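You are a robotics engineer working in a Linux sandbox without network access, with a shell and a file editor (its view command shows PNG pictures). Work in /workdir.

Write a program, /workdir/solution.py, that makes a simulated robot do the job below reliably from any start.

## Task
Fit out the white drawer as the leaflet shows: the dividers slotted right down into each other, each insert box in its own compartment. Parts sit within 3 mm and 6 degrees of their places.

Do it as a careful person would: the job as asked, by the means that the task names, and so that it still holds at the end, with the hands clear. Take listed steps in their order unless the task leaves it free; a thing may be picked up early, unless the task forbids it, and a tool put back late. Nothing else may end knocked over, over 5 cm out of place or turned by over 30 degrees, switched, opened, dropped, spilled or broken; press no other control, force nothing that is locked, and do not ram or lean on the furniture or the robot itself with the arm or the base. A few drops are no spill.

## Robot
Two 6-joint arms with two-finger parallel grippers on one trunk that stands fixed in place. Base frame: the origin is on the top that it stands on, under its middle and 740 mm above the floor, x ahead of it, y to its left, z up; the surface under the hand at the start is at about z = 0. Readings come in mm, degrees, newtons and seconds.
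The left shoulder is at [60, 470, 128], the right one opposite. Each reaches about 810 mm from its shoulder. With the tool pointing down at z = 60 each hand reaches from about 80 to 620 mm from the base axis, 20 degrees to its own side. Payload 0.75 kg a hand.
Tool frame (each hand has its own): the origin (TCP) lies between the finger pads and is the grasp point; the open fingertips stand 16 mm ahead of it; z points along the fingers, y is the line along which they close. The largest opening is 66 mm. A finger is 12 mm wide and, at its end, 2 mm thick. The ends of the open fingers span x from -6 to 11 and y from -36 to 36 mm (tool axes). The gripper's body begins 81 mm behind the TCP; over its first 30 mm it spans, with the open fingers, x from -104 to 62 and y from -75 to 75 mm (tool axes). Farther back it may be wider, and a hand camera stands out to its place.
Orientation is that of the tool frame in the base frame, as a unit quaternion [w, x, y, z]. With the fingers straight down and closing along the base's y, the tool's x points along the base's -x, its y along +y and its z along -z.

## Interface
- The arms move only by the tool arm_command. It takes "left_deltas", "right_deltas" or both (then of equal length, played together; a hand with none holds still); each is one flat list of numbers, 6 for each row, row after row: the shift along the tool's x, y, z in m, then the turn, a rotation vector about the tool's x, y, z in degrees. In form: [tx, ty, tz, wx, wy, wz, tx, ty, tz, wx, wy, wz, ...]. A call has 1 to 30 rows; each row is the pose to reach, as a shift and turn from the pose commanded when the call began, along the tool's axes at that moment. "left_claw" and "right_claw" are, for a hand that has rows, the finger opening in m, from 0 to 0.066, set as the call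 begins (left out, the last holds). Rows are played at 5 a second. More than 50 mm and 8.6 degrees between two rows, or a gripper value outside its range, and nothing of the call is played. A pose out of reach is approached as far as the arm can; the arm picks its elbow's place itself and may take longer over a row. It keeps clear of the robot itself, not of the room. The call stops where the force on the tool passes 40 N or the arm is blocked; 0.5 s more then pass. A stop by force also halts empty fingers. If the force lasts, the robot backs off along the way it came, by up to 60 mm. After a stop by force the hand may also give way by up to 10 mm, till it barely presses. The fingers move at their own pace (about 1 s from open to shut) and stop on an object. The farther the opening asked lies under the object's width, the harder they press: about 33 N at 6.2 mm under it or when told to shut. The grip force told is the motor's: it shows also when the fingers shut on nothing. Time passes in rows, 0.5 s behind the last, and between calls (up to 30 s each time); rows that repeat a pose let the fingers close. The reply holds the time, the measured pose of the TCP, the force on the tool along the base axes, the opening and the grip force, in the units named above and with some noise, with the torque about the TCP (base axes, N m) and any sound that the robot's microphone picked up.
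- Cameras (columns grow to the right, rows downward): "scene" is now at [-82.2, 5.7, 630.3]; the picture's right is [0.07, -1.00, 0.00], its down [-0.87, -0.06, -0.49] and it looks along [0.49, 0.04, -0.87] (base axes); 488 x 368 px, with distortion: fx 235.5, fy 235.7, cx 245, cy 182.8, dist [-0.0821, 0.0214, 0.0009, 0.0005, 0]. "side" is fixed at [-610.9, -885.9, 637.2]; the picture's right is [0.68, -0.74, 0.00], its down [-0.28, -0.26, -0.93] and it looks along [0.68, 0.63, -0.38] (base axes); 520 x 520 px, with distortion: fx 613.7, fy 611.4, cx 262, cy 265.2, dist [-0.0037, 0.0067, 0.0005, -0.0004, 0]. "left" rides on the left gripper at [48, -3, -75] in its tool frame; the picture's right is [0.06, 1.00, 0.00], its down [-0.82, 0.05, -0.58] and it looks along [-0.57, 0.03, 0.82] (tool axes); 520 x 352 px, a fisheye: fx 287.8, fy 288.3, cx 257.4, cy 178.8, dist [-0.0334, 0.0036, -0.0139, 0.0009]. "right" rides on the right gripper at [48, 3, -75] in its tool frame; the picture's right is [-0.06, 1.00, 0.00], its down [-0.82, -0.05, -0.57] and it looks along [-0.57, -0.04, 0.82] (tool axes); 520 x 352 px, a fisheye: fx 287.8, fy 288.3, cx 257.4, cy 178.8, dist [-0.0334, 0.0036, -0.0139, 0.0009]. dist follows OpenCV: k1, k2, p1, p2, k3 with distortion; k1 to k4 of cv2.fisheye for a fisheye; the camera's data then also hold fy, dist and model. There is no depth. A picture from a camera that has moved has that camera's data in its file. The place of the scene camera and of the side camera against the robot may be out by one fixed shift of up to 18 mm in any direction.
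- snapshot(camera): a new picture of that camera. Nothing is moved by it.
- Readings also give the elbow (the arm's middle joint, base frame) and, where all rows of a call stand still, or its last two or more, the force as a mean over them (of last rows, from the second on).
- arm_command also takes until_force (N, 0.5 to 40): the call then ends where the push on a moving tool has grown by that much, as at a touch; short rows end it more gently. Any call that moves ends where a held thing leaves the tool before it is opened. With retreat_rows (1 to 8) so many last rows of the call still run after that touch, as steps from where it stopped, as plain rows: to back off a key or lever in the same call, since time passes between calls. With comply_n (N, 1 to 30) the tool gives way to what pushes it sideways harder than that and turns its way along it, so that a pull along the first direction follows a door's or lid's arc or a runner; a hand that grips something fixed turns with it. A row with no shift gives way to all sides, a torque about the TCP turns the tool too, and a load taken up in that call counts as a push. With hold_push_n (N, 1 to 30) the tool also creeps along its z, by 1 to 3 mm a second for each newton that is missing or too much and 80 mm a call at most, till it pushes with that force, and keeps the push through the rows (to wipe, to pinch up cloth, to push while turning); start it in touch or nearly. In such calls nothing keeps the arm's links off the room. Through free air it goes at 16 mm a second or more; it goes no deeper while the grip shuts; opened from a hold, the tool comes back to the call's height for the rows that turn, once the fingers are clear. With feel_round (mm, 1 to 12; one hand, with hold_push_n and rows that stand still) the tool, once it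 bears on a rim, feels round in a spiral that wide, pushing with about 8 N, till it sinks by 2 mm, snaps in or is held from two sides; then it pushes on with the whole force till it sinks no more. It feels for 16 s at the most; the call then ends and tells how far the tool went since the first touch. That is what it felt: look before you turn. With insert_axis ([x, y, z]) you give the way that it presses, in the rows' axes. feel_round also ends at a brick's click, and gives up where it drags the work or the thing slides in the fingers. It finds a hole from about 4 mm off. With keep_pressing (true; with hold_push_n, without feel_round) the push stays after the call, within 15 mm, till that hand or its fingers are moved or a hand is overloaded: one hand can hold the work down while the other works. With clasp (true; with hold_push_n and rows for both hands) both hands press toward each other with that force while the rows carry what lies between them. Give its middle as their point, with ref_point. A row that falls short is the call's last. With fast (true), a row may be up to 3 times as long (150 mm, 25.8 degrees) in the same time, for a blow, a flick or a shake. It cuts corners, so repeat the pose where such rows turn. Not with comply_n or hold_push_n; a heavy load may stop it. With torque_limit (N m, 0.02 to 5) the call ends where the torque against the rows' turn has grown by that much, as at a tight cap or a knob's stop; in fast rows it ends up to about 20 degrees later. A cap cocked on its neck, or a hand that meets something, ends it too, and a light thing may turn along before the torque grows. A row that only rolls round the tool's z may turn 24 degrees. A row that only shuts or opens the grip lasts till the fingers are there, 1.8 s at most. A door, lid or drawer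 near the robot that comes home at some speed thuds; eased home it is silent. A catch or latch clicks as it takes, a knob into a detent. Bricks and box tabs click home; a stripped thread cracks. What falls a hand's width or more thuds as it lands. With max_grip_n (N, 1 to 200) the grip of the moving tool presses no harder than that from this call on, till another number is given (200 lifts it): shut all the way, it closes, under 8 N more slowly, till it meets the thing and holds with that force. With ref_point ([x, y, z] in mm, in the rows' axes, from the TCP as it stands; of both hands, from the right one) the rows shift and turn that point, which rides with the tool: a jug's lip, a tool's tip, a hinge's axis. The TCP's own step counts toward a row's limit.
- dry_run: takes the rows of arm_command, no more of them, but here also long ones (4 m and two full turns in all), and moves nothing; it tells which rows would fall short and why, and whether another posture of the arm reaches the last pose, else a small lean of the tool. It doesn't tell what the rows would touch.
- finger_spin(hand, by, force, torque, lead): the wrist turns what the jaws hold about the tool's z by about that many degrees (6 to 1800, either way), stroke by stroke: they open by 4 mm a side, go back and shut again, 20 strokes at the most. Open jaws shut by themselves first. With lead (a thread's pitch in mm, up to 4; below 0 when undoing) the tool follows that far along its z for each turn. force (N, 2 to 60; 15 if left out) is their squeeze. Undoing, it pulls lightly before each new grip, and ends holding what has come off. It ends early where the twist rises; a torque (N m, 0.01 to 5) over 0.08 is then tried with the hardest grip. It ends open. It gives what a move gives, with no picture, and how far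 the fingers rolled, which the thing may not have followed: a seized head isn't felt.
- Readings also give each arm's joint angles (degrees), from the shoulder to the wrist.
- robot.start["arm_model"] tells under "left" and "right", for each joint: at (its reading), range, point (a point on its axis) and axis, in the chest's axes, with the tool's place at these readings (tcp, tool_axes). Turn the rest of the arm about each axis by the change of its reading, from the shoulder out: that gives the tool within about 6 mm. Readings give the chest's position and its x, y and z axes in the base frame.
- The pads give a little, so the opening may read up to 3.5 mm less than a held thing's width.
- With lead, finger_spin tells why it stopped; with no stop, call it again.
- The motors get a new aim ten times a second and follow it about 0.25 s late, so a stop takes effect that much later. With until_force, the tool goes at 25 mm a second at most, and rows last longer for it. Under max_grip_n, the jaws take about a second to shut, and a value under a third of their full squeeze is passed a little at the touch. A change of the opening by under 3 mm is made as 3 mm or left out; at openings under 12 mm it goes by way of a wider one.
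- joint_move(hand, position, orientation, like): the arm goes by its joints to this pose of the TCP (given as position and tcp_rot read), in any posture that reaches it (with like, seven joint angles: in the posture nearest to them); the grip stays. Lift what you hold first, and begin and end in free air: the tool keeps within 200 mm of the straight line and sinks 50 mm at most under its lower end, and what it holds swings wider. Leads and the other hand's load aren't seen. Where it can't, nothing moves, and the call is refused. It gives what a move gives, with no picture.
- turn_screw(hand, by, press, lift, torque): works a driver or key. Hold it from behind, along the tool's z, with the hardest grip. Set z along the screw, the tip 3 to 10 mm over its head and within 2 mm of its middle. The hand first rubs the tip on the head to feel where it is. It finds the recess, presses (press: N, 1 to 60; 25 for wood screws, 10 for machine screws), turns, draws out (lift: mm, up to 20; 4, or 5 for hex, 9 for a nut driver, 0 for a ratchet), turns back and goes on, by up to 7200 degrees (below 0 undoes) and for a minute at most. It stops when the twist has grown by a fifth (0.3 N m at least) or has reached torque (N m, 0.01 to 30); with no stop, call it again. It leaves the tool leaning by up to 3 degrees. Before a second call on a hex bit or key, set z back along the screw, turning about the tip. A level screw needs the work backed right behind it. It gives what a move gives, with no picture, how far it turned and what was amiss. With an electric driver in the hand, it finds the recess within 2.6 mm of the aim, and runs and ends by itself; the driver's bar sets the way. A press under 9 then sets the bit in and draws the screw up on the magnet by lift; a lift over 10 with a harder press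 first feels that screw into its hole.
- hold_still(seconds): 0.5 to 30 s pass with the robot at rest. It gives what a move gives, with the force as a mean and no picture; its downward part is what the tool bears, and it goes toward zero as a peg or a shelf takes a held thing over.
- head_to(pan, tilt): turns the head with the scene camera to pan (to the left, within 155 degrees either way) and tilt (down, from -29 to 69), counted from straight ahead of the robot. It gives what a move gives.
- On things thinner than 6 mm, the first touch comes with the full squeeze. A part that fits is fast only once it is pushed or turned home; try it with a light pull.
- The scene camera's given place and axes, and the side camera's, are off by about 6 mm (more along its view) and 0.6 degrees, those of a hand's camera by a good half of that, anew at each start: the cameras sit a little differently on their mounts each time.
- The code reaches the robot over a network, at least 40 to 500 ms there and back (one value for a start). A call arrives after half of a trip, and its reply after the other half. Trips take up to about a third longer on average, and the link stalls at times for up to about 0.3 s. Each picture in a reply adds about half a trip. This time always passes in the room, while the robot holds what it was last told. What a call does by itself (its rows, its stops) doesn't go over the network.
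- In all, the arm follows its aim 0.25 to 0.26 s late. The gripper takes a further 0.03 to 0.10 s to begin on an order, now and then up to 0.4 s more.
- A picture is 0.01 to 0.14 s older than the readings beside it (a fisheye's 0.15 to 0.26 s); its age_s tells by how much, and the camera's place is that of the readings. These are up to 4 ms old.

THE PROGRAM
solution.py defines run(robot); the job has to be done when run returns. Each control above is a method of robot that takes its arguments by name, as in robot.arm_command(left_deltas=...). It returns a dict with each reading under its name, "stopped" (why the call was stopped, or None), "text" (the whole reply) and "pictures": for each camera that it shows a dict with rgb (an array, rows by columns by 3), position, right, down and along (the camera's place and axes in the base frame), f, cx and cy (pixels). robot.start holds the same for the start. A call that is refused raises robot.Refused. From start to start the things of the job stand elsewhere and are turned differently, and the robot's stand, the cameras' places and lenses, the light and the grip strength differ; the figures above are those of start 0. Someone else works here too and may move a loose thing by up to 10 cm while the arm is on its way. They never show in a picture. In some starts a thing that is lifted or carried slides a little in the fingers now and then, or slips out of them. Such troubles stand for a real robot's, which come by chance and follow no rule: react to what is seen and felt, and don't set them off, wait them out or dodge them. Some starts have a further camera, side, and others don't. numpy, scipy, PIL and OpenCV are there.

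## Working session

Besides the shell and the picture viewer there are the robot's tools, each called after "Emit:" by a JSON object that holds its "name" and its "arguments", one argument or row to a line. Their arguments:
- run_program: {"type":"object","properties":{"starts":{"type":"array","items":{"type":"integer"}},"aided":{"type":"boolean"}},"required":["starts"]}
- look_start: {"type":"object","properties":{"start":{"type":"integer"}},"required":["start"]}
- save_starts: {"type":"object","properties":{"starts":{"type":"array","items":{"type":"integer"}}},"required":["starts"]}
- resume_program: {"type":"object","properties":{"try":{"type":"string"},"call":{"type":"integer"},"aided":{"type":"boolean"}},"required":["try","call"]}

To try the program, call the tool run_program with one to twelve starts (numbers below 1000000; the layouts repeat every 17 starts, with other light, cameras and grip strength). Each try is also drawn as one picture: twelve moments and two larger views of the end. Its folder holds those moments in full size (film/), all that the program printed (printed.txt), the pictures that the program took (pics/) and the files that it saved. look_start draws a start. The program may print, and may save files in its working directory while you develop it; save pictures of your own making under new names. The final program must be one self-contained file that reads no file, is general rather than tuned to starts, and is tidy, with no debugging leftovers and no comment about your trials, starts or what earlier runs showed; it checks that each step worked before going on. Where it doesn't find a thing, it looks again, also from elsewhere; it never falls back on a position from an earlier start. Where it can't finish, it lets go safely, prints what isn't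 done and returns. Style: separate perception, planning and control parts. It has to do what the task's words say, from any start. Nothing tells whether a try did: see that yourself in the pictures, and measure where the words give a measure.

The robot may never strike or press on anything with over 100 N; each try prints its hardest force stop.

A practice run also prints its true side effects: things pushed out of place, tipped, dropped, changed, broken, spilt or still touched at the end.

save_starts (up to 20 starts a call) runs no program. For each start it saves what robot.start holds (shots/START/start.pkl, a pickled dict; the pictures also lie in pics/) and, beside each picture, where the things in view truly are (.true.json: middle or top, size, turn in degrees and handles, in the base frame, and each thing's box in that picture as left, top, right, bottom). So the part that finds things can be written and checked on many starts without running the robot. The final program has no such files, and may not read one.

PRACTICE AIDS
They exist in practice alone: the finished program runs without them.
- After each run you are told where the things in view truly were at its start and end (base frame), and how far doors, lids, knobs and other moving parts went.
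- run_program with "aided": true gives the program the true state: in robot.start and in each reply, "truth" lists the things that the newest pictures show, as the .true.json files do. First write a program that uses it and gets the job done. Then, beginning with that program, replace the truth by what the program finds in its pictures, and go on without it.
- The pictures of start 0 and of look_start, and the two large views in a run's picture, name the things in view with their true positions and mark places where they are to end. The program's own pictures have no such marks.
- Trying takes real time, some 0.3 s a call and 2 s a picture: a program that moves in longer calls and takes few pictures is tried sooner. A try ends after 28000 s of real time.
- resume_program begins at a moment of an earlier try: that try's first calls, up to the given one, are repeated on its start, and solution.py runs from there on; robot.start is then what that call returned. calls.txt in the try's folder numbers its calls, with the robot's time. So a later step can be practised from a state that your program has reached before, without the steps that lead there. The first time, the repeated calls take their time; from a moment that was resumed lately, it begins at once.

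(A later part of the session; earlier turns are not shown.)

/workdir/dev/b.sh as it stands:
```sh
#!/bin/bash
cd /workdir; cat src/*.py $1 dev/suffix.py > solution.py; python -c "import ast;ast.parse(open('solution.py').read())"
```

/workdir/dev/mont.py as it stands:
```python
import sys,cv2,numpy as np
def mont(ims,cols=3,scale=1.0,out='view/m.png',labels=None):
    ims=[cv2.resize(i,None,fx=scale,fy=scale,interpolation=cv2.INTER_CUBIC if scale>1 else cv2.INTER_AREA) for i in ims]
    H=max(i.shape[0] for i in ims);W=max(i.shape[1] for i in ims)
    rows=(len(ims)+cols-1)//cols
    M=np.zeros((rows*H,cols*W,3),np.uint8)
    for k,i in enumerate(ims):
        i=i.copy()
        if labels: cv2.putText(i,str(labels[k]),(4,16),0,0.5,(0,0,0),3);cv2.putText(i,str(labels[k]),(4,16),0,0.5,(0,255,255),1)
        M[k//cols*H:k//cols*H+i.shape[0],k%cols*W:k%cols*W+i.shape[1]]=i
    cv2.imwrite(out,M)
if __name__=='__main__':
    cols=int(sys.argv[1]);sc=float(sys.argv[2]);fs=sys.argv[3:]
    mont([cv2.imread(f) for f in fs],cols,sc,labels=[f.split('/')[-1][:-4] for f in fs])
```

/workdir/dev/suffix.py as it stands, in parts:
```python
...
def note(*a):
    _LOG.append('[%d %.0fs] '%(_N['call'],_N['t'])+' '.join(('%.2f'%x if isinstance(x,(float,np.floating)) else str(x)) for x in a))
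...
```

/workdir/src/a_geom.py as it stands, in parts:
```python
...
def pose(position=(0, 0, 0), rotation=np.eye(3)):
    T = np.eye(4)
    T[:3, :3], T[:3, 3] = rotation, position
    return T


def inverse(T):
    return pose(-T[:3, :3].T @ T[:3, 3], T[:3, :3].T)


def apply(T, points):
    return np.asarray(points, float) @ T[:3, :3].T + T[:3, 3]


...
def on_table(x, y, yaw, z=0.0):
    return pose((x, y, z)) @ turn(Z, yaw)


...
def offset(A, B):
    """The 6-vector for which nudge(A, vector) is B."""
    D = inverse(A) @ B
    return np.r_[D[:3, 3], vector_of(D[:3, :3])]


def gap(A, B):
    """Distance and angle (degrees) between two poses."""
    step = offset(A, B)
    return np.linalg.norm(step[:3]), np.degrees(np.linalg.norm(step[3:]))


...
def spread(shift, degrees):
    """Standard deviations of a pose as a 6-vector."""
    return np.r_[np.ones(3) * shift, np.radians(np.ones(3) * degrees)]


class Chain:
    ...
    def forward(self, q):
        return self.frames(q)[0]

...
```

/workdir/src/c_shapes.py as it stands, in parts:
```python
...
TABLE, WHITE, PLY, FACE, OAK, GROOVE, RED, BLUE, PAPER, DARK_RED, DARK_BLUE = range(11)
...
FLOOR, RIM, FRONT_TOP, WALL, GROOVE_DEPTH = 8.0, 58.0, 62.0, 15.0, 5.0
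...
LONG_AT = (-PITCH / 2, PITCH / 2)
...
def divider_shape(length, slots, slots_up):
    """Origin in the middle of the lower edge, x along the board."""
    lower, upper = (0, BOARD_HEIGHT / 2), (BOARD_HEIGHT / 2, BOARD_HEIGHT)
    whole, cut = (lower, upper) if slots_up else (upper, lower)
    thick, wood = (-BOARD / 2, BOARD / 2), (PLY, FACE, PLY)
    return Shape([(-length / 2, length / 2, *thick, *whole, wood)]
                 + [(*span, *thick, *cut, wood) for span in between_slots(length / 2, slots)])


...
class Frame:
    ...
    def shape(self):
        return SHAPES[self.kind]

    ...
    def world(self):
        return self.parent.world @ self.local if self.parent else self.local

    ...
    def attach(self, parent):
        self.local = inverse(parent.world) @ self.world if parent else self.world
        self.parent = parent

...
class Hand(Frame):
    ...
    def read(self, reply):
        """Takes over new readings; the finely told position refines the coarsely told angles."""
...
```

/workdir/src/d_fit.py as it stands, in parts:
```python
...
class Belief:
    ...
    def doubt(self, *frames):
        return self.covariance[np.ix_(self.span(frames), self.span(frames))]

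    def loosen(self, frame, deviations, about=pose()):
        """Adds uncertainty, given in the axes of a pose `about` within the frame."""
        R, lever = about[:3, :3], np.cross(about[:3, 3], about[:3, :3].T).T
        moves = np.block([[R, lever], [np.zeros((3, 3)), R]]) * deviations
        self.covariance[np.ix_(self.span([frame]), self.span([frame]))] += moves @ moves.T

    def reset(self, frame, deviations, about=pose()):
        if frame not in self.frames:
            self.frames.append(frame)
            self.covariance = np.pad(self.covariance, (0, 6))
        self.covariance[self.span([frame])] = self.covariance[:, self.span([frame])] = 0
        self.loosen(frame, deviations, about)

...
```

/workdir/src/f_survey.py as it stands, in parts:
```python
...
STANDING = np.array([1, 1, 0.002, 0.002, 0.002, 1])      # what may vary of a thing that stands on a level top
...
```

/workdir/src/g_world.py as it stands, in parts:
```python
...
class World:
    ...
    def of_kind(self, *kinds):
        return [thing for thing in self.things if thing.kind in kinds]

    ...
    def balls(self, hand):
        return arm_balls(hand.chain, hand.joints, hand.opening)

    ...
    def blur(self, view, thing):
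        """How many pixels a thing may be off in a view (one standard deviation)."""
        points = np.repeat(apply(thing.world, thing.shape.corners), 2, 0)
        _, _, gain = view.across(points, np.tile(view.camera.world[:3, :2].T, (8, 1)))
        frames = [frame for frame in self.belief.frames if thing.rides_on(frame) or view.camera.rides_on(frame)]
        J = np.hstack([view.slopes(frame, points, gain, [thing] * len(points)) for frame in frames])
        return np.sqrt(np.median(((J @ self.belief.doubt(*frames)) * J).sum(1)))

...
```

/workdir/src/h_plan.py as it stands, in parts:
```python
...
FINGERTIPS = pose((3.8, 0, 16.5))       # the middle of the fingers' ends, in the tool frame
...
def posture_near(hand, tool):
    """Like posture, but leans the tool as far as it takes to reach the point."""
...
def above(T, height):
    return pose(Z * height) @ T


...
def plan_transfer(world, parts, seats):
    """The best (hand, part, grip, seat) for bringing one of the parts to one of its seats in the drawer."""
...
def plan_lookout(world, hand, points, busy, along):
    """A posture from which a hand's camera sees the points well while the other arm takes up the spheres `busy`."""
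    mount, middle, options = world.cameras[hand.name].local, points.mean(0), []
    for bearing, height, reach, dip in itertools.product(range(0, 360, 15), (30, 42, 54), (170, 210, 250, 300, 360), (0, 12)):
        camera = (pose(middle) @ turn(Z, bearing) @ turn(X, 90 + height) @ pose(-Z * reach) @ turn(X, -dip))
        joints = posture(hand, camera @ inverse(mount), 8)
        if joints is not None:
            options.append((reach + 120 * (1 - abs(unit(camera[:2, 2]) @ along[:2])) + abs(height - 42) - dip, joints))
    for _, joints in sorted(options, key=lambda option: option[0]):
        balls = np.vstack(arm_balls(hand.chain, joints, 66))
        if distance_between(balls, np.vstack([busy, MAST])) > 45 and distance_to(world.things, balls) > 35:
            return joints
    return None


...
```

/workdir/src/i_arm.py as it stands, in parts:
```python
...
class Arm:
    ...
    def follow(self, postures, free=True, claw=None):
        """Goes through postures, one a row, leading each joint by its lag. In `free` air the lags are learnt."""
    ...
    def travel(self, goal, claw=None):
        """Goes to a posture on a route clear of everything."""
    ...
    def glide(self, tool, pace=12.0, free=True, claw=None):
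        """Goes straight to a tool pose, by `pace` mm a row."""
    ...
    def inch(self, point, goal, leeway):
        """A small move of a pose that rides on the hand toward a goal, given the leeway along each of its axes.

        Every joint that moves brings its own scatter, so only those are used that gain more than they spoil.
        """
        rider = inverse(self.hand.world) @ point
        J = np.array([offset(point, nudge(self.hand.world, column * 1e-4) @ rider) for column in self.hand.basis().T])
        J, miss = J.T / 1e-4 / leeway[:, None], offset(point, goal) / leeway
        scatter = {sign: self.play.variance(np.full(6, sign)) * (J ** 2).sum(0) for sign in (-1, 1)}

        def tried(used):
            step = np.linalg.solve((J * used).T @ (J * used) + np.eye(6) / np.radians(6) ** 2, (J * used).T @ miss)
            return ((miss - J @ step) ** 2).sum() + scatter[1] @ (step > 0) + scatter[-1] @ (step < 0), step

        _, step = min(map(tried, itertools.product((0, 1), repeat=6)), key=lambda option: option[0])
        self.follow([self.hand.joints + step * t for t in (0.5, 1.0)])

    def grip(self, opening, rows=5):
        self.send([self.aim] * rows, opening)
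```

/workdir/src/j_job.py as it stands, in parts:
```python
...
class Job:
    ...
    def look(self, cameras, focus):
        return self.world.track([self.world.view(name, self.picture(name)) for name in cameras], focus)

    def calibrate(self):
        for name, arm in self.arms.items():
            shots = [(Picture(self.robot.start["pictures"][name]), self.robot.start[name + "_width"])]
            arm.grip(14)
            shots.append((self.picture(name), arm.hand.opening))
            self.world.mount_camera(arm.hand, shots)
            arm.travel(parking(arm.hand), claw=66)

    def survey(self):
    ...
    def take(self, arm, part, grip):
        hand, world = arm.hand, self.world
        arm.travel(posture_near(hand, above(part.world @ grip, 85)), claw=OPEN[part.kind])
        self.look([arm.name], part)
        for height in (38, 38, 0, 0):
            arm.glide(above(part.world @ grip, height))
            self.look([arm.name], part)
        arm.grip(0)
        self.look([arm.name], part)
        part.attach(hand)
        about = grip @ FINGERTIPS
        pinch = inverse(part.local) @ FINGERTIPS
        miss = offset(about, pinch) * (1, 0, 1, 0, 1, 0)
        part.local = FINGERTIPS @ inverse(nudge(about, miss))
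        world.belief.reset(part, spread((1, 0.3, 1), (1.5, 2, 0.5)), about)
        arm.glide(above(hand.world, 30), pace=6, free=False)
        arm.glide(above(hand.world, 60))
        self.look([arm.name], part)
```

```bash
cd /workdir && cut -c1-230 runs/006_start0/log.txt | sed 's/  */ /g'; cd runs/006_start0; python ../../dev/mont.py 3 1 o003* o005* o006* o010* o017* o019* o018_r* 2>&1 | tail -1; ls view 2>/dev/null; cd /workdir; sed -i "s#out='view/m.png'#out='/workdir/view/m.png'#" dev/mont.py; cd runs/006_start0; python ../../dev/mont.py 3 1 o003* o005* o006* o010* o017* o018*
```

```text
[7 12s] {'red': [(-81.0, -54.0), (81.0, 54.0)], 'blue': [(27.0, -54.0), (-27.0, 0.0)]}
[9 26s] LOOK 0 long blur 24.4 sup 0.88 all 0.86 l[ 4.55 -2.71 -1.44 -0.16 -0.24 -3.17] f [-0.35 0.11 -0.01 0.36 -0. -0.02]
[11 29s] LOOK 1 long blur 1.6 sup 0.93 all 0.91 l[-1.03 1.66 0.74 0.11 0.04 0.1 ] f [ 0.2 -0.02 0.01 -0.18 0.01 -0.01]
[13 30s] LOOK 2 long blur 0.3 sup 0.94 all 0.94 l[-1.3 0.16 -0.25 -0.12 -0.14 -0.03] f [ 0.03 -0.17 -0. -0.33 0. 0.05]
[15 33s] LOOK 3 long blur 1.4 sup 0.94 all 0.94 l[-0.54 0.75 0.55 0.03 0.05 0.07] f [ 0.09 0.03 0.01 -0.04 0. 0.02]
[17 34s] LOOK 4 long blur 0.3 sup 0.92 all 0.94 l[ 0.03 0.09 0.04 -0.04 -0.04 -0.05] f [ 0.08 0.02 0.01 -0.07 -0. 0.01]
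[19 37s] LOOK 5 long blur 0.3 sup 0.87 all 0.91 l[ 1.1 -1.47 0.09 0.15 0.05 -0.13] f [-0.02 0.02 -0.01 -0.03 -0. -0. ]
[22 42s] LOOK 6 long blur 3.5 sup 0.77 all 0.81 l[-0.06 0.45 -0.42 -0.15 -0.02 0.04] f [-0.52 -0.11 -0.42 -0.5 0.2 -0.02]
[22 42s] held 4.80 [ 0.13 -0.11 -0.36 -0.5 0.1 -0.02]
[24 46s] LOOK 7 drawer blur 5.2 sup 0.99 all 0.97 l[-3.18 -6.39 2.8 0.61 -0.22 -0.57] f [2.35 0.92 0. 0. 0. 0.26]
[28 54s] LOOK 8 drawer blur 20.6 sup 0.97 all 0.97 r[-2.52 5.93 4.85 0.8 1.54 0.26] f [-0.63 2.89 -0. -0. -0. 0.15]
[30 54s] LOOK 9 long blur 0.2 sup 0.94 all 0.96 l[-0.87 0.73 -0.73 -0.36 -0.12 -0.03] r[ 0.18 -0.12 -0.3 -0.01 0.03 -0.02] f [ 0.06 0.07 0.04 0.12 -0.1 0.01]
[30 54s] miss 62 [ 0.43 0.88 -2.49 -0.07 -0.49 -0.43] F [-0.29 -0.41 1.01] grip [ 0.53 -0.12 0.05 -0.4 -0.28 0. ] lag [ 0.33 -0.27 -0.49 -0.16 0.13 0.03]
[33 57s] LOOK 10 long blur 0.3 sup 0.91 all 0.95 l[-0.13 0.29 0.13 -0.07 0. 0.03] r[ 0.16 -0.03 -0.13 0.01 0.01 -0.01] f [-0.01 0.03 0. 0.06 -0.01 -0.01]
[33 57s] miss 55 [-0.67 -0.09 -0.27 -0.03 0.06 -0.02] F [-0.01 -0.8 0.46] grip [ 0.52 -0.09 0.06 -0.34 -0.29 -0. ] lag [ 0.35 -0.29 -0.52 -0.13 0.1 -0.12]
[34 59s] miss 52.50 [-0.71 -0.7 0.79 -0.1 -0.01 0.06] F [-0.51 1.7 -0.26] grip [ 0.52 -0.09 0.06 -0.34 -0.29 -0. ] lag [-0.01 -0.38 0.03 -0.1 -0.16 0.1 ]
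[36 59s] LOOK 11 long blur 0.2 sup 0.90 all 0.94 l[-0.03 0.07 0.09 -0.02 0.01 0.04] r[ 0.06 -0. -0.01 -0.01 -0. 0.01] f [-0. 0.02 -0.01 0.04 -0.02 -0.01]
[36 59s] miss 52.50 [-0.69 -0.74 0.68 -0.08 -0.04 0.04] F [-0.51 1.7 -0.26] grip [ 0.52 -0.07 0.04 -0.31 -0.31 -0.01] lag [-0.01 -0.38 0.03 -0.1 -0.16 0.1 ]
[37 61s] miss 52.50 [ 0.91 -1.39 -0.74 -0.24 -0.37 -0.04] F [ 0.76 -1.44 0.56] grip [ 0.52 -0.07 0.04 -0.31 -0.31 -0.01] lag [-0.01 0.03 -0.5 -0.3 -0.01 0. ]
[39 61s] LOOK 12 long blur 0.2 sup 0.93 all 0.95 l[ 0.02 -0.1 -0.19 0.03 -0.02 0.02] r[ 0.04 -0.16 0.01 0.01 -0. 0.01] f [-0.01 0.02 -0.02 0.04 -0.01 -0. ]
[39 61s] miss 52.50 [ 0.87 -0.99 -0.56 -0.17 -0.36 -0.03] F [ 0.76 -1.44 0.56] grip [ 0.51 -0.05 0.03 -0.26 -0.31 -0.01] lag [-0.01 0.03 -0.5 -0.3 -0.01 0. ]
[40 63s] miss 52.50 [ 0.39 0.48 -0.23 0.12 -0.27 -0.08] F [-0.45 1.13 -0.2 ] grip [ 0.51 -0.05 0.03 -0.26 -0.31 -0.01] lag [ 0.03 -0.02 -0.03 -0.13 0.09 -0.1 ]
[42 63s] LOOK 13 long blur 0.2 sup 0.91 all 0.95 l[ 0.2 0.16 0.27 -0.03 0.04 -0.01] r[-0.04 0.13 -0.01 -0.01 -0. -0.01] f [ 0. 0.02 -0.02 0.03 -0.02 -0. ]
[42 63s] miss 52.50 [ 0.64 0.16 -0.54 0.12 -0.33 -0.11] F [-0.45 1.13 -0.2 ] grip [ 0.51 -0.03 0.01 -0.23 -0.33 -0.01] lag [ 0.03 -0.02 -0.03 -0.13 0.09 -0.1 ]
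[43 65s] miss 52.50 [ 0.39 0.01 -0.51 0.08 -0.25 -0.11] F [-0.6 2.58 -0.75] grip [ 0.51 -0.03 0.01 -0.23 -0.33 -0.01] lag [-0. -0.01 0.01 -0. 0.16 0. ]
[45 65s] LOOK 14 long blur 0.2 sup 0.91 all 0.96 l[-0.04 0.03 0.01 0. -0. 0. ] r[ 0.05 -0. -0.03 0.01 -0. -0.01] f [ 0.02 0.01 -0. 0.02 -0.02 -0. ]
[45 65s] miss 52.50 [ 0.41 0.06 -0.53 0.11 -0.27 -0.12] F [-0.6 2.58 -0.75] grip [ 0.53 -0.01 0. -0.21 -0.35 -0.02] lag [-0. -0.01 0.01 -0. 0.16 0. ]
[46 67s] miss 52.50 [ 0.22 -0.07 -0.51 0.09 -0.24 -0.12] F [-0.07 0.91 -0.29] grip [ 0.53 -0.01 0. -0.21 -0.35 -0.02] lag [-0. 0.01 -0.02 -0. -0.02 0. ]
[48 67s] LOOK 15 long blur 0.2 sup 0.92 all 0.96 l[ 0. -0. -0.03 0.01 -0.01 -0. ] r[ 0.02 -0.02 0.02 -0. 0. -0. ] f [-0. 0.02 -0.01 0.03 -0.01 -0. ]
[48 67s] miss 52.50 [ 0.22 -0.04 -0.49 0.13 -0.24 -0.11] F [-0.07 0.91 -0.29] grip [ 0.53 0. -0.01 -0.18 -0.36 -0.02] lag [-0. 0.01 -0.02 -0. -0.02 0. ]
[49 68s] miss 52.50 [ 0.22 -0.04 -0.49 0.13 -0.24 -0.11] F [-0.42 1.39 -0.63] grip [ 0.53 0. -0.01 -0.18 -0.36 -0.02] lag [-0. -0. -0. 0. -0. 0.]
[51 68s] LOOK 16 long blur 0.2 sup 0.90 all 0.95 l[-0.02 0.02 0.01 -0. -0. 0. ] r[ 0.03 -0. -0.04 0. -0. -0.01] f [ 0. 0.01 -0.01 0.02 -0.01 -0. ]
[51 68s] miss 52.50 [ 0.25 -0.03 -0.51 0.15 -0.25 -0.11] F [-0.42 1.39 -0.63] grip [ 0.53 0.01 -0.02 -0.16 -0.37 -0.02] lag [-0. -0. -0. 0. -0. 0.]
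[52 71s] miss 47 [-0.43 -0.66 0.51 -0.21 0.04 -0.05] F [0.31 0.84 2.96] grip [ 0.53 0.01 -0.02 -0.16 -0.37 -0.02] lag [-0.3 -0.31 -0.6 -0.04 0.11 -0.09]
[54 71s] LOOK 17 long blur 0.2 sup 0.93 all 0.96 l[-0.2 -0.19 -0.02 0.03 -0.05 0.01] r[ 0.05 -0. 0.05 -0.01 0. -0.01] f [ 0.01 0.01 0.01 0.02 -0. -0.01]
[54 71s] miss 47 [-0.59 -0.51 0.56 -0.17 0.09 -0.03] F [0.31 0.84 2.96] grip [ 0.54 0.02 -0.01 -0.14 -0.37 -0.03] lag [-0.3 -0.31 -0.6 -0.04 0.11 -0.09]
[55 73s] miss 42 [-0.12 -0.63 1.28 -0.09 0.15 -0.01] F [-0.49 1.66 2.77] grip [ 0.54 0.02 -0.01 -0.14 -0.37 -0.03] lag [ 0.28 -0.45 -0.53 -0.16 0.12 0.08]
[57 73s] LOOK 18 long blur 0.2 sup 0.82 all 0.92 l[ 0.3 -0.28 -0.14 -0. 0.01 0.05] r[-0.04 -0.04 0.21 -0.01 0. 0. ] f [ 0.03 0. 0.06 0.01 -0.01 0. ]
[57 73s] miss 42 [ 0.14 -0.47 1.48 -0.09 0.13 -0.06] F [-0.49 1.66 2.77] grip [ 0.56 0.03 0.05 -0.14 -0.39 -0.02] lag [ 0.28 -0.45 -0.53 -0.16 0.12 0.08]
[58 76s] miss 30 [ 1.55 -0.53 1.57 -0.28 -0.16 0.06] F [-0.29 2.72 3.36] grip [ 0.56 0.03 0.05 -0.14 -0.39 -0.02] lag [-0.32 -0.62 -0.35 -0.48 0.31 0.06]
[60 76s] LOOK 19 long blur 0.2 sup 0.56 all 0.82 l[-0.14 0.26 0.18 0.02 0.01 -0. ] r[ 0.01 -0.02 -0.1 -0.01 -0.03 0.01] f [-0.01 -0. 0. -0. 0.01 0. ]
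[60 76s] miss 30 [ 1.48 -0.59 1.39 -0.26 -0.15 0.08] F [-0.29 2.72 3.36] grip [ 0.56 0.02 0.05 -0.14 -0.37 -0.02] lag [-0.32 -0.62 -0.35 -0.48 0.31 0.06]
[61 78s] miss 15 [ 1.2 -0.74 15.55 -0.46 0.25 0.08] F [-2.54 9.89 23.19] grip [ 0.56 0.02 0.05 -0.14 -0.37 -0.02] lag [ 0.01 -1.87 -1.17 -0.47 1.94 0.36]
[63 78s] LOOK 20 long blur 0.2 sup 0.53 all 0.81 l[-0.01 0.09 -0.11 0.02 0.01 -0.01] r[-0.04 -0.03 -0.02 -0. -0.02 0. ] f [-0.02 -0. -0.01 0. 0.02 0. ]
[63 78s] miss 15 [ 1.2 -0.79 15.65 -0.44 0.26 0.11] F [-2.54 9.89 23.19] grip [ 0.54 0.02 0.04 -0.14 -0.35 -0.02] lag [ 0.01 -1.87 -1.17 -0.47 1.94 0.36]
[63 78s] END real 84.15
```

View /workdir/view/m.png

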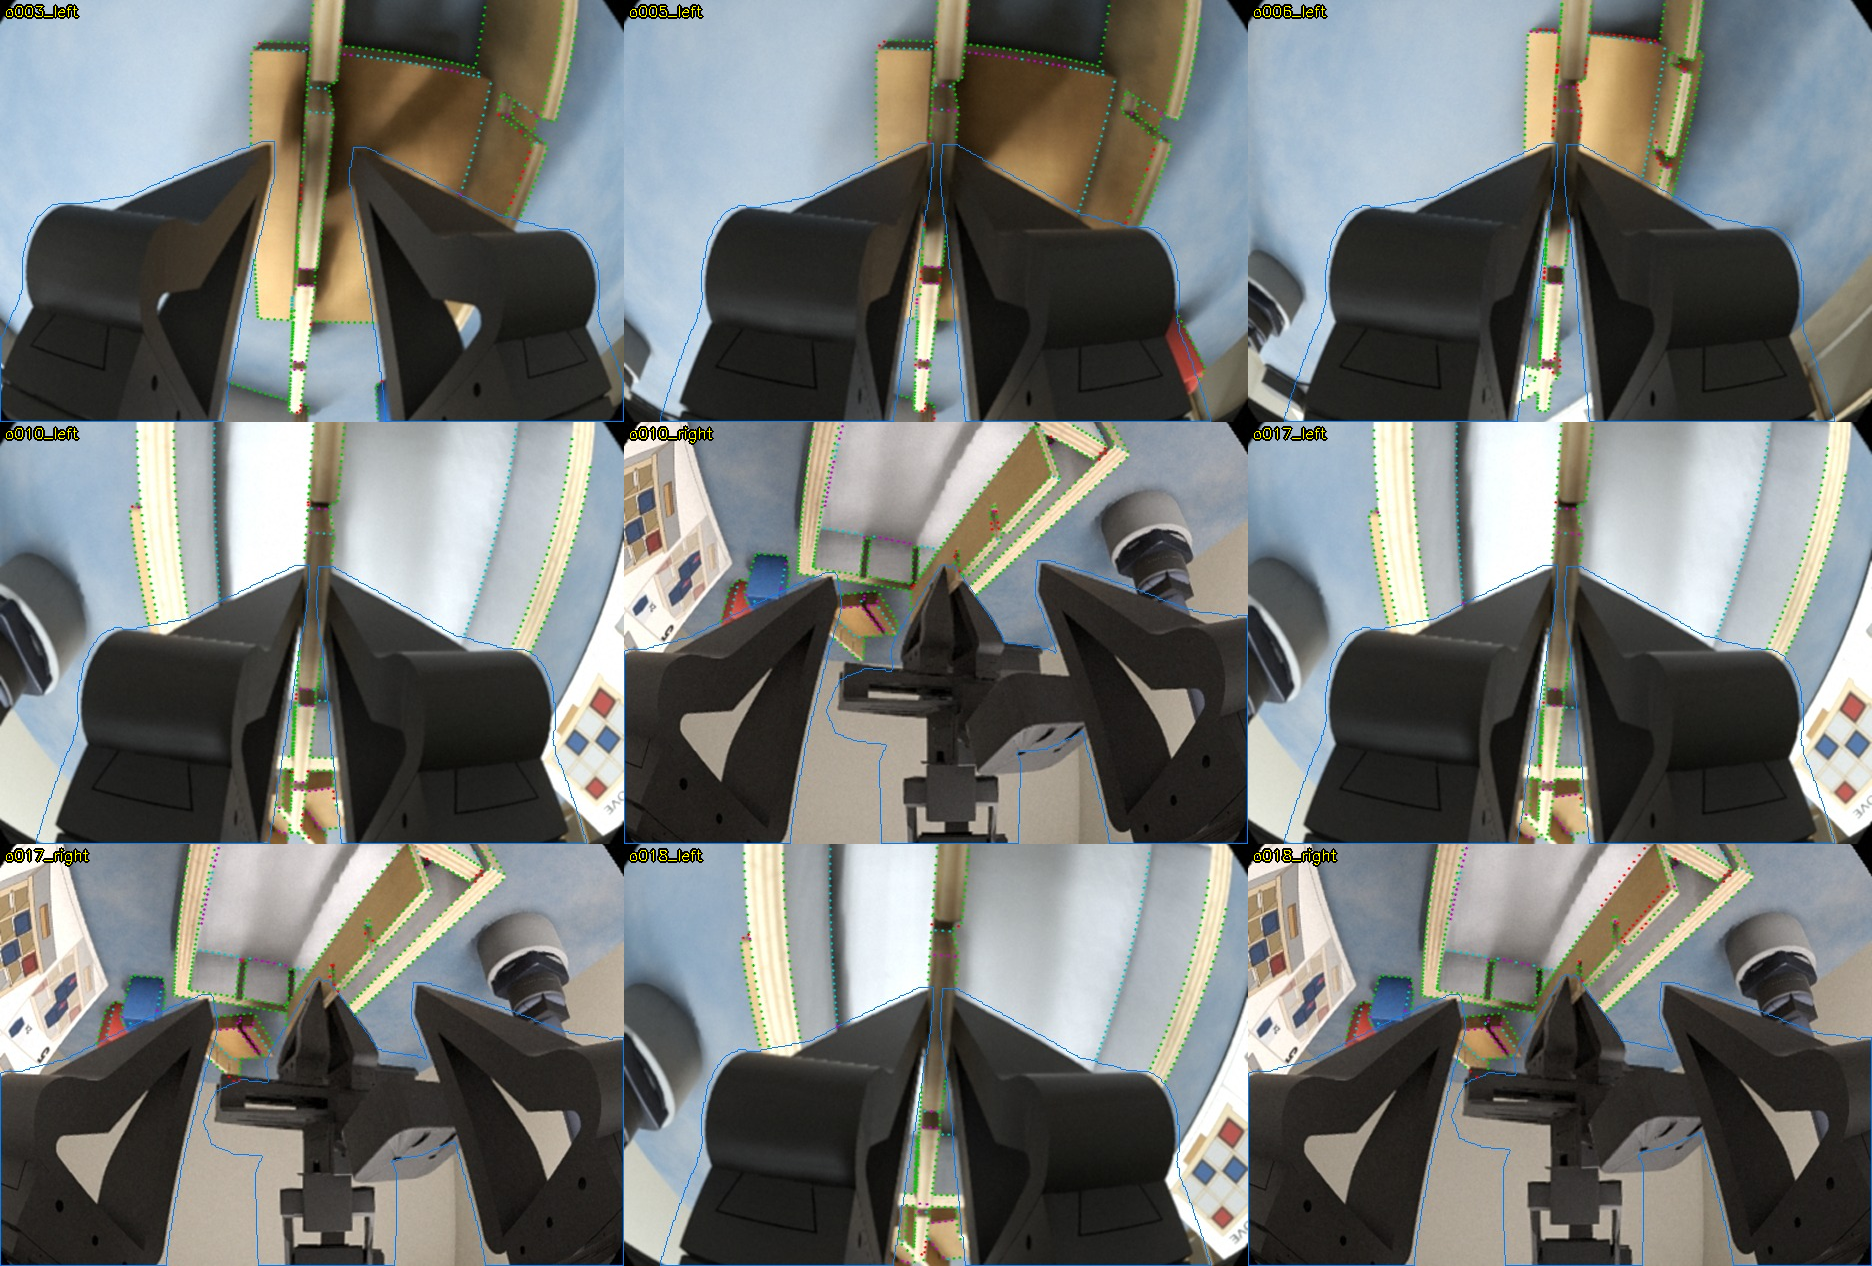

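```bash
cd /workdir && python - <<'EOF'
p='src/i_arm.py'; s=open(p).read()
s=s.replace("min(map(tried, itertools.product((0, 1), repeat=6)), key","min(map(tried, list(itertools.product((0, 1), repeat=6))[1:]), key")
s=s.replace('''    def grip(self''','''    def swing(self, point, rise):
        """The posture in which a pose that rides on the hand is higher by `rise`, by the shoulder alone."""
        radius = np.linalg.norm((point[:3, 3] - self.hand.chain.shoulder)[:2])
        return self.hand.joints - np.eye(6)[1] * rise / radius

    def dip(self, point, depth):
        """Lowers a pose by the shoulder alone, so that the other joints add no scatter."""
        self.follow([self.swing(point, -depth * t) for t in np.linspace(0, 1, int(abs(depth) / 2) + 2)[1:]], free=False)

    def grip(self''')
open(p,'w').write(s)
p='src/g_world.py'; s=open(p).read()
s=s.replace("np.sqrt(np.median(((J @ self.belief.doubt(*frames)) * J).sum(1)))","np.sqrt(np.quantile(((J @ self.belief.doubt(*frames)) * J).sum(1), 0.75))")
open(p,'w').write(s)
p='src/h_plan.py'; s=open(p).read()
s=s.replace("(170, 210, 250, 300, 360), (0, 12))","(220, 260, 300, 360), (3,))")
open(p,'w').write(s)
p='src/c_shapes.py'; s=open(p).read()
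s=s.replace("(PLY, FACE, PLY)","(GROOVE, FACE, PLY)")
open(p,'w').write(s)
p='src/j_job.py'; s=open(p).read()
s=s.replace('''        for height in (38, 38, 0, 0):
            arm.glide(above(part.world @ grip, height))
            self.look([arm.name], part)
        arm.grip(0)
        self.look([arm.name], part)
''','''        for height in (34, 0):
            for _ in range(3):
                arm.glide(above(part.world @ grip, height))
                self.look([arm.name], part)
                if np.all(np.abs(offset(above(part.world @ grip, height), hand.world)) < spread((2.5, 1 + height / 15, 2), 1.5)):
                    break
        arm.grip(0)
''')
s+='''
    def watch(self, arm, part, eyes, touched=False):
        slip = spread((0.5, 0.03, 0.5), (0.05, 3, 0.03)) if touched else spread((0.15, 0.03, 0.15), (0.05, 0.2, 0.03))
        self.world.belief.loosen(part, slip, inverse(part.local) @ FINGERTIPS @ pose(-5 * Z))
        if touched:
            self.world.belief.loosen(self.drawer, spread(0.7, 0.3) * STANDING)
            self.world.belief.loosen(arm.hand, self.world.JOINT_DRIFT * 0.3)
        return self.look(eyes, part)

    def heights(self, part):
        """The lowest and the highest corner of a part's foot over the drawer's floor."""
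        foot = part.shape.corners[part.shape.corners[:, 2] == 0]
        z = apply(inverse(self.drawer.world) @ part.world, foot)[:, 2] - FLOOR
        return z.min(), z.max()

    def line_up(self, arm, part, gate, leeway, eyes, rise=3.5):
        def goal():
            T = self.drawer.world @ gate
            height = np.clip(part.world[2, 3] - T[2, 3], rise - 0.7, rise + 0.7)
            return arm.hand.chain.forward(arm.swing(T, height)) @ inverse(arm.hand.world) @ T

        def miss():
            return np.linalg.norm(offset(goal(), part.world) / leeway)

        for n in range(5):
            for k in range(3):
                if gap(goal(), part.world)[0] > 4 or gap(goal(), part.world)[1] > 2:
                    arm.glide(goal() @ inverse(part.local), 5)
                else:
                    arm.inch(part.world, goal(), leeway)
                note('   inch', offset(goal(), part.world) * _D6, miss())
                if miss() < 1.2:
                    break
            self.watch(arm, part, eyes)
            if miss() < 1.2 + 0.15 * n:
                break
        note('lined up', offset(goal(), part.world) * _D6, miss())
'''
open(p,'w').write(s)
EOF
cat > dev/x1.py <<'EOF'


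def run(robot):
    job=Job(robot); w=job.world
    job.calibrate(); plan=job.survey(); note(plan)
    D=job.drawer
    c,hand,part,grip,seat=plan_transfer(w,w.of_kind('long'),[pose((0,y,FLOOR)) for y in LONG_AT])
    arm=job.arms[hand.name]; oth=[a for a in job.arms.values() if a is not arm][0]
    job.take(arm,part,grip)
    goal=lambda h: above(D.world@seat,h)
    arm.travel(posture_near(hand,goal(75)@inverse(part.local)))
    job.look([arm.name],D)
    busy=np.vstack(w.balls(hand)); busy=np.r_[busy,busy-(0,0,40,0),busy-(0,0,75,0)]
    oth.travel(plan_lookout(w,oth.hand,goal(50)[None,:3,3],busy,goal(0)[:3,0]))
    job.look([oth.name],D)
    both=[arm.name,oth.name]
    def rep(h): note('MISS',h,np.array(job.heights(part)),offset(goal(h),part.world)*_D6,'F',hand.force,'grip',offset(inverse(grip),part.local)*_D6)
    job.watch(arm,part,both,True)
    for i in range(6):
        if i: arm.glide(goal(58)@on_table(*np.random.randn(2)*2,np.random.randn())@inverse(part.local),4,False)
        job.line_up(arm,part,above(seat,50),spread((.6,.25,1.5),(1.2,.7,.13)),both)
        arm.dip(part.world,8); job.watch(arm,part,both,True); rep(46)
    for h in (30,15,0,-3):
        arm.glide(goal(h)@inverse(part.local),3,False)
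        job.watch(arm,part,both,True); rep(h)
        if offset(goal(h),part.world)[2]>6: break
    else:
        arm.grip(18); part.attach(D); w.belief.reset(part,spread(1,1)); arm.glide(above(hand.world,60)); job.look(both,part); rep(0)
EOF
dev/b.sh dev/x1.py
```

```text
(no output)
```

Emit:
{"name": "run_program", "arguments": {
  "starts": [0,6,11],
  "aided": true
}}

```text
start 0: the program ran to its end; ended at 210 s after 186 calls; force stops 0; side effects: none; picture: runs/007_start0/film.png
truly, at the start (base frame, mm): white drawer middle [232.0, 21.0, 31.0], turned -96.0 degrees; long divider middle [242.0, 324.0, 29.0], turned -66.0 degrees; long divider middle [296.0, 348.0, 29.0], turned -66.0 degrees; short divider middle [154.0, -259.0, 29.0], turned -75.0 degrees; short divider middle [202.0, -246.0, 29.0], turned -75.0 degrees; short divider middle [251.0, -233.0, 29.0], turned -75.0 degrees; red insert box middle [451.0, 290.0, 30.0], turned 143.0 degrees; red insert box middle [340.0, -191.0, 30.0], turned -115.0 degrees; blue insert box middle [516.0, -387.0, 30.0], turned 123.0 degrees; blue insert box middle [394.0, 210.0, 30.0], turned 0.0 degrees; wide slotted holder middle [202.0, -246.0, 11.0], turned -75.0 degrees; short slotted holder middle [269.0, 336.0, 11.0], turned -66.0 degrees; leaflet middle [549.0, 0.0, 133.0], turned -90.0 degrees
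truly, at the end (base frame, mm): white drawer middle [232.0, 21.0, 31.0], turned -96.0 degrees; long divider middle [213.0, 22.0, 32.0], turned -96.0 degrees; long divider middle [296.0, 348.0, 29.0], turned -66.0 degrees; short divider middle [154.0, -259.0, 29.0], turned -75.0 degrees; short divider middle [202.0, -246.0, 29.0], turned -75.0 degrees; short divider middle [251.0, -233.0, 29.0], turned -75.0 degrees; red insert box middle [451.0, 290.0, 30.0], turned 143.0 degrees; red insert box middle [340.0, -191.0, 30.0], turned -115.0 degrees; blue insert box middle [516.0, -387.0, 30.0], turned 123.0 degrees; blue insert box middle [394.0, 210.0, 30.0], turned 0.0 degrees; wide slotted holder middle [202.0, -246.0, 11.0], turned -75.0 degrees; short slotted holder middle [269.0, 336.0, 11.0], turned -66.0 degrees; leaflet middle [549.0, 0.0, 133.0], turned -90.0 degrees

start 6: the program ran to its end; ended at 188 s after 160 calls; force stops 0; side effects: dr long1 is still touched; picture: runs/007_start6/film.png
truly, at the start (base frame, mm): white drawer middle [253.0, -17.0, 31.0], turned -5.0 degrees; long divider middle [201.0, 220.0, 29.0], turned -55.0 degrees; long divider middle [250.0, 255.0, 29.0], turned -55.0 degrees; short divider middle [182.0, -257.0, 29.0], turned -117.0 degrees; short divider middle [227.0, -280.0, 29.0], turned -117.0 degrees; short divider middle [271.0, -302.0, 29.0], turned -117.0 degrees; red insert box middle [364.0, 315.0, 30.0], turned -38.0 degrees; red insert box middle [401.0, -293.0, 30.0], turned 93.0 degrees; blue insert box middle [513.0, -346.0, 30.0], turned -94.0 degrees; blue insert box middle [411.0, 215.0, 30.0], turned 97.0 degrees; short slotted holder middle [225.0, 238.0, 11.0], turned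 -55.0 degrees; leaflet middle [549.0, -50.0, 133.0], turned -90.0 degrees; wide slotted holder middle [227.0, -280.0, 11.0], turned -117.0 degrees
truly, at the end (base frame, mm): white drawer middle [253.0, -17.0, 31.0], turned -5.0 degrees; long divider middle [202.0, 221.0, 29.0], turned -55.0 degrees; long divider middle [256.0, 16.0, 68.0], turned -6.0 degrees; short divider middle [182.0, -257.0, 29.0], turned -117.0 degrees; short divider middle [227.0, -280.0, 29.0], turned -117.0 degrees; short divider middle [271.0, -302.0, 29.0], turned -117.0 degrees; red insert box middle [364.0, 315.0, 30.0], turned -38.0 degrees; red insert box middle [401.0, -293.0, 30.0], turned 93.0 degrees; blue insert box middle [513.0, -346.0, 30.0], turned -94.0 degrees; blue insert box middle [411.0, 215.0, 30.0], turned 97.0 degrees; short slotted holder middle [227.0, 239.0, 11.0], turned -55.0 degrees; wide slotted holder middle [227.0, -280.0, 11.0], turned -117.0 degrees; leaflet middle [549.0, -50.0, 133.0], turned -90.0 degrees

start 11: the program ran to its end; ended at 207 s after 153 calls; force stops 0; side effects: dr long0 is still touched; picture: runs/007_start11/film.png
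truly, at the start (base frame, mm): white drawer middle [368.0, 46.0, 31.0], turned -93.0 degrees; long divider middle [176.0, 332.0, 29.0], turned -106.0 degrees; long divider middle [233.0, 316.0, 29.0], turned -106.0 degrees; short divider middle [203.0, -201.0, 29.0], turned -84.0 degrees; short divider middle [252.0, -196.0, 29.0], turned -84.0 degrees; short divider middle [302.0, -191.0, 29.0], turned -84.0 degrees; red insert box middle [446.0, 369.0, 30.0], turned -51.0 degrees; red insert box middle [428.0, -144.0, 30.0], turned -111.0 degrees; blue insert box middle [500.0, -247.0, 30.0], turned -47.0 degrees; blue insert box middle [409.0, 295.0, 30.0], turned -87.0 degrees; wide slotted holder middle [252.0, -196.0, 11.0], turned -84.0 degrees; short slotted holder middle [204.0, 324.0, 11.0], turned -106.0 degrees; leaflet middle [599.0, 50.0, 133.0], turned -90.0 degrees
truly, at the end (base frame, mm): white drawer middle [368.0, 46.0, 31.0], turned -93.0 degrees; long divider middle [352.0, 43.0, 68.0], turned -93.0 degrees; long divider middle [233.0, 316.0, 29.0], turned -106.0 degrees; short divider middle [203.0, -201.0, 29.0], turned -84.0 degrees; short divider middle [252.0, -196.0, 29.0], turned -84.0 degrees; short divider middle [302.0, -191.0, 29.0], turned -84.0 degrees; red insert box middle [446.0, 369.0, 30.0], turned -51.0 degrees; red insert box middle [428.0, -144.0, 30.0], turned -111.0 degrees; blue insert box middle [500.0, -247.0, 30.0], turned -47.0 degrees; blue insert box middle [409.0, 295.0, 30.0], turned -87.0 degrees; leaflet middle [599.0, 50.0, 133.0], turned -90.0 degrees; wide slotted holder middle [252.0, -196.0, 11.0], turned -84.0 degrees; short slotted holder middle [204.0, 324.0, 11.0], turned -106.0 degrees
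```

```bash
cd /workdir; for d in runs/007*; do echo $d; grep -c inch $d/log.txt; grep -v "LOOK\|inch" $d/log.txt | cut -c1-200 | sed 's/  */ /g'; done
```

```text
runs/007_start0
74
[7 12s] {'red': [(-81.0, -54.0), (81.0, 54.0)], 'blue': [(27.0, -54.0), (-27.0, 0.0)]}
[43 69s] lined up [ 0.55 0.02 -0.84 -0.34 -0.24 0.05] 1.23
[46 72s] MISS 46 [45.2 47.64] [ 0.56 -0.04 0.42 -0.25 -0.63 -0.09] F [-0.3 0.95 0.71] grip [-0.94 -0.17 1.13 -0.38 -0.11 -0.1 ]
[72 97s] lined up [ 0.23 0.78 0. 1.06 -1.18 -0.03] 3.68
[75 100s] MISS 46 [46.38 50.93] [ 0.22 0.35 2.65 1. -1.17 -0.08] F [-0.66 1.86 0.03] grip [-0.42 -0.09 1.32 -0.24 -0.22 -0.01]
[101 126s] lined up [ 0.66 0.12 -0.33 1.23 -1.55 -0.01] 2.73
[104 128s] MISS 46 [47.92 49.46] [-1.21 -0.71 2.69 1.06 0.38 0.09] F [-0.15 0.48 1.27] grip [-0.79 -0.01 2.01 -0.16 0.97 0.05]
[130 154s] lined up [-0.91 1.01 -0. 0.53 0.66 0.1 ] 4.50
[133 157s] MISS 46 [49.5 50.55] [-1.2 0.89 4.02 0.54 0.26 0.08] F [-1.21 2.65 2.19] grip [-1.4 -0.11 1.47 -0.24 1.03 -0.04]
[148 172s] lined up [ 0.05 0.06 -0. 0.09 0.12 0.05] 0.49
[151 174s] MISS 46 [50.67 51.23] [-0.44 -0.43 4.95 -0.03 0.15 0.04] F [ 0.41 -0.46 0.96] grip [-1.53 -0.1 1.3 -0.21 0.95 -0.07]
[167 190s] lined up [-0.22 -0.05 -0. -0.02 0.2 -0.1 ] 0.94
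[170 193s] MISS 46 [50.61 51.38] [-0.66 -0.62 4.99 -0.23 0.2 -0.12] F [0.01 0.23 0.75] grip [-1.47 -0.1 1.32 -0.22 0.88 -0.06]
[173 196s] MISS 30 [32.95 34.19] [-0.82 -0.55 3.57 -0.17 0.32 -0.02] F [-0.42 0.1 1.55] grip [-1.88 -0.05 1.44 -0.18 0.95 -0.16]
[176 199s] MISS 15 [16.71 17.42] [ 0.59 0.08 2.06 -0.14 0.18 -0.16] F [-1. -0.37 0.43] grip [-1.68 -0.02 1.39 -0.09 0.98 -0.18]
[179 202s] MISS 0 [3.45 3.79] [ 0.91 -0.23 3.62 -0.2 -0.08 -0.05] F [ 0.15 -0.55 1.26] grip [-0.97 -0.01 1.66 -0.07 0.65 -0.21]
[182 205s] MISS -3 [0.93 2.28] [-0.58 -0.2 4.6 -0.16 0.35 -0.24] F [-0.15 -0.55 2.25] grip [-1.28 0.01 1.47 0.01 0.76 -0.17]
[186 209s] MISS 0 [0.22 0.41] [-0.31 0.16 0.31 0.58 -0.03 -0.03] F [-0.38 0.13 -2.09] grip [ 23.51 27.16 31.19 -0.04 179.98 -0.91]
[186 209s] END real 216.52
runs/007_start11
59
[7 14s] {'red': [(-81.0, -54.0), (81.0, 54.0)], 'blue': [(27.0, -54.0), (-27.0, 0.0)]}
[49 84s] lined up [ 0.3 0.17 -0.79 -0.2 0.24 -0.07] 1.19
[52 88s] MISS 46 [49.79 52.24] [-1.27 -0.23 5.02 -0.32 0.64 -0.04] F [-1.67 2.04 -0.33] grip [ 2.47 0.79 -1.47 1.06 -4.84 0.06]
[58 96s] lined up [-0.43 -0.1 -0. -0.21 0.38 0.05] 1.06
[61 99s] MISS 46 [47.6 50.11] [-1.7 -0.62 2.86 -0.24 0.65 0.17] F [-1.54 1.86 1.63] grip [ 2.35 0.69 -1.6 1.01 -4.72 0.17]
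[70 109s] lined up [-0.19 0.12 0. -0.17 0.28 -0.07] 0.90
[73 112s] MISS 46 [47.55 48.69] [-0.84 0.14 2.12 -0.24 0.29 -0.16] F [-2.29 2.5 -0.3 ] grip [ 2.37 0.59 -1.56 0.92 -4.75 0.17]
[99 143s] lined up [ 0.75 0.17 0.01 -0.45 0.18 -0.01] 1.49
[102 146s] MISS 46 [48.84 50.09] [ 0.17 -0.67 3.47 -0.65 0.31 -0.01] F [-1.66 2.56 1.32] grip [ 2.35 0.62 -1.6 0.94 -4.76 0.11]
[118 166s] lined up [ 0.55 -0.08 -0.77 -0.27 -0.16 0.04] 1.20
[121 169s] MISS 46 [45.03 50.2 ] [-0.6 -0.5 1.61 0.02 1.36 0.15] F [-1.7 1.7 1.51] grip [ 1.56 0.65 -0.75 1.03 -3.03 0.2 ]
[147 199s] lined up [ 0.14 0.21 -1.06 -0.75 1.16 0.03] 2.11
[150 202s] MISS 46 [44.13 50.17] [-1.18 -1.21 1.15 -0.86 1.56 0.45] F [-1.49 2.23 1.01] grip [ 1.57 0.58 -0.78 1.06 -2.92 0.41]
[153 206s] MISS 30 [24.27 51.24] [-6.31 -3.6 7.75 -0.97 7.08 -0.42] F [-1.53 1.87 1.11] grip [-1.5 0.6 2.24 1.05 3.24 0.32]
[153 206s] END real 200.48
runs/007_start6
62
[7 13s] {'red': [(-81.0, -54.0), (81.0, 54.0)], 'blue': [(27.0, -54.0), (-27.0, 0.0)]}
[45 72s] lined up [-0.18 0.27 -0. 0.07 0.56 -0.07] 1.48
[48 75s] MISS 46 [48.62 50.04] [ 0.51 0.01 3.33 -0.01 0.37 -0.04] F [-0.93 1.2 0.48] grip [ 1.16 -0.48 0.43 -0.58 -0.39 -0.02]
[58 85s] lined up [-0.19 -0.1 0.85 -0.4 0.21 -0.02] 0.91
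[61 88s] MISS 46 [50.79 52.29] [-1.1 0.45 5.54 -0.22 0.39 -0.09] F [-0.33 0.72 0.33] grip [ 1.24 -0.5 0.37 -0.6 -0.51 -0.01]
[87 114s] lined up [ 0.64 -0.24 2.77 -0.43 -0.19 -0.04] 2.40
[90 117s] MISS 46 [50.3 51. ] [ 0.01 1.62 4.65 -0.12 -0.18 -0.03] F [-0.08 -0.29 0.83] grip [ 1.2 -0.5 0.37 -0.6 -0.45 -0.01]
[116 143s] lined up [-0.77 0.78 1.31 -0.84 -0.26 0.03] 3.60
[119 146s] MISS 46 [49.61 50.07] [-1.14 1.46 3.84 -0.79 -0.1 0.01] F [-1.13 2.15 2.45] grip [ 1.09 -0.5 0.38 -0.58 -0.36 -0.01]
[125 153s] lined up [ 0.08 0.05 0. -0.1 0.38 -0.03] 0.64
[128 156s] MISS 46 [48.02 48.88] [ 0.41 0.26 2.45 -0.19 0.22 -0.05] F [-0.28 1.38 1.48] grip [ 1.1 -0.47 0.43 -0.6 -0.34 -0.07]
[154 182s] lined up [ 0.57 -0.4 0.45 -0.14 -1.17 -0.06] 2.57
[157 184s] MISS 46 [47.97 49.56] [ 0.18 0.29 2.76 -0.11 0.41 -0.18] F [-1.12 2.31 1.49] grip [ 0.29 -0.44 1.19 -0.57 1.36 -0.1 ]
[160 188s] MISS 30 [23.82 50.31] [-2.69 1.45 7.07 0.24 6.97 -0.56] F [-0.49 -0.11 3.13] grip [-2.33 -0.36 4.18 -0.65 8.02 -0.27]
[160 188s] END real 186.16
```

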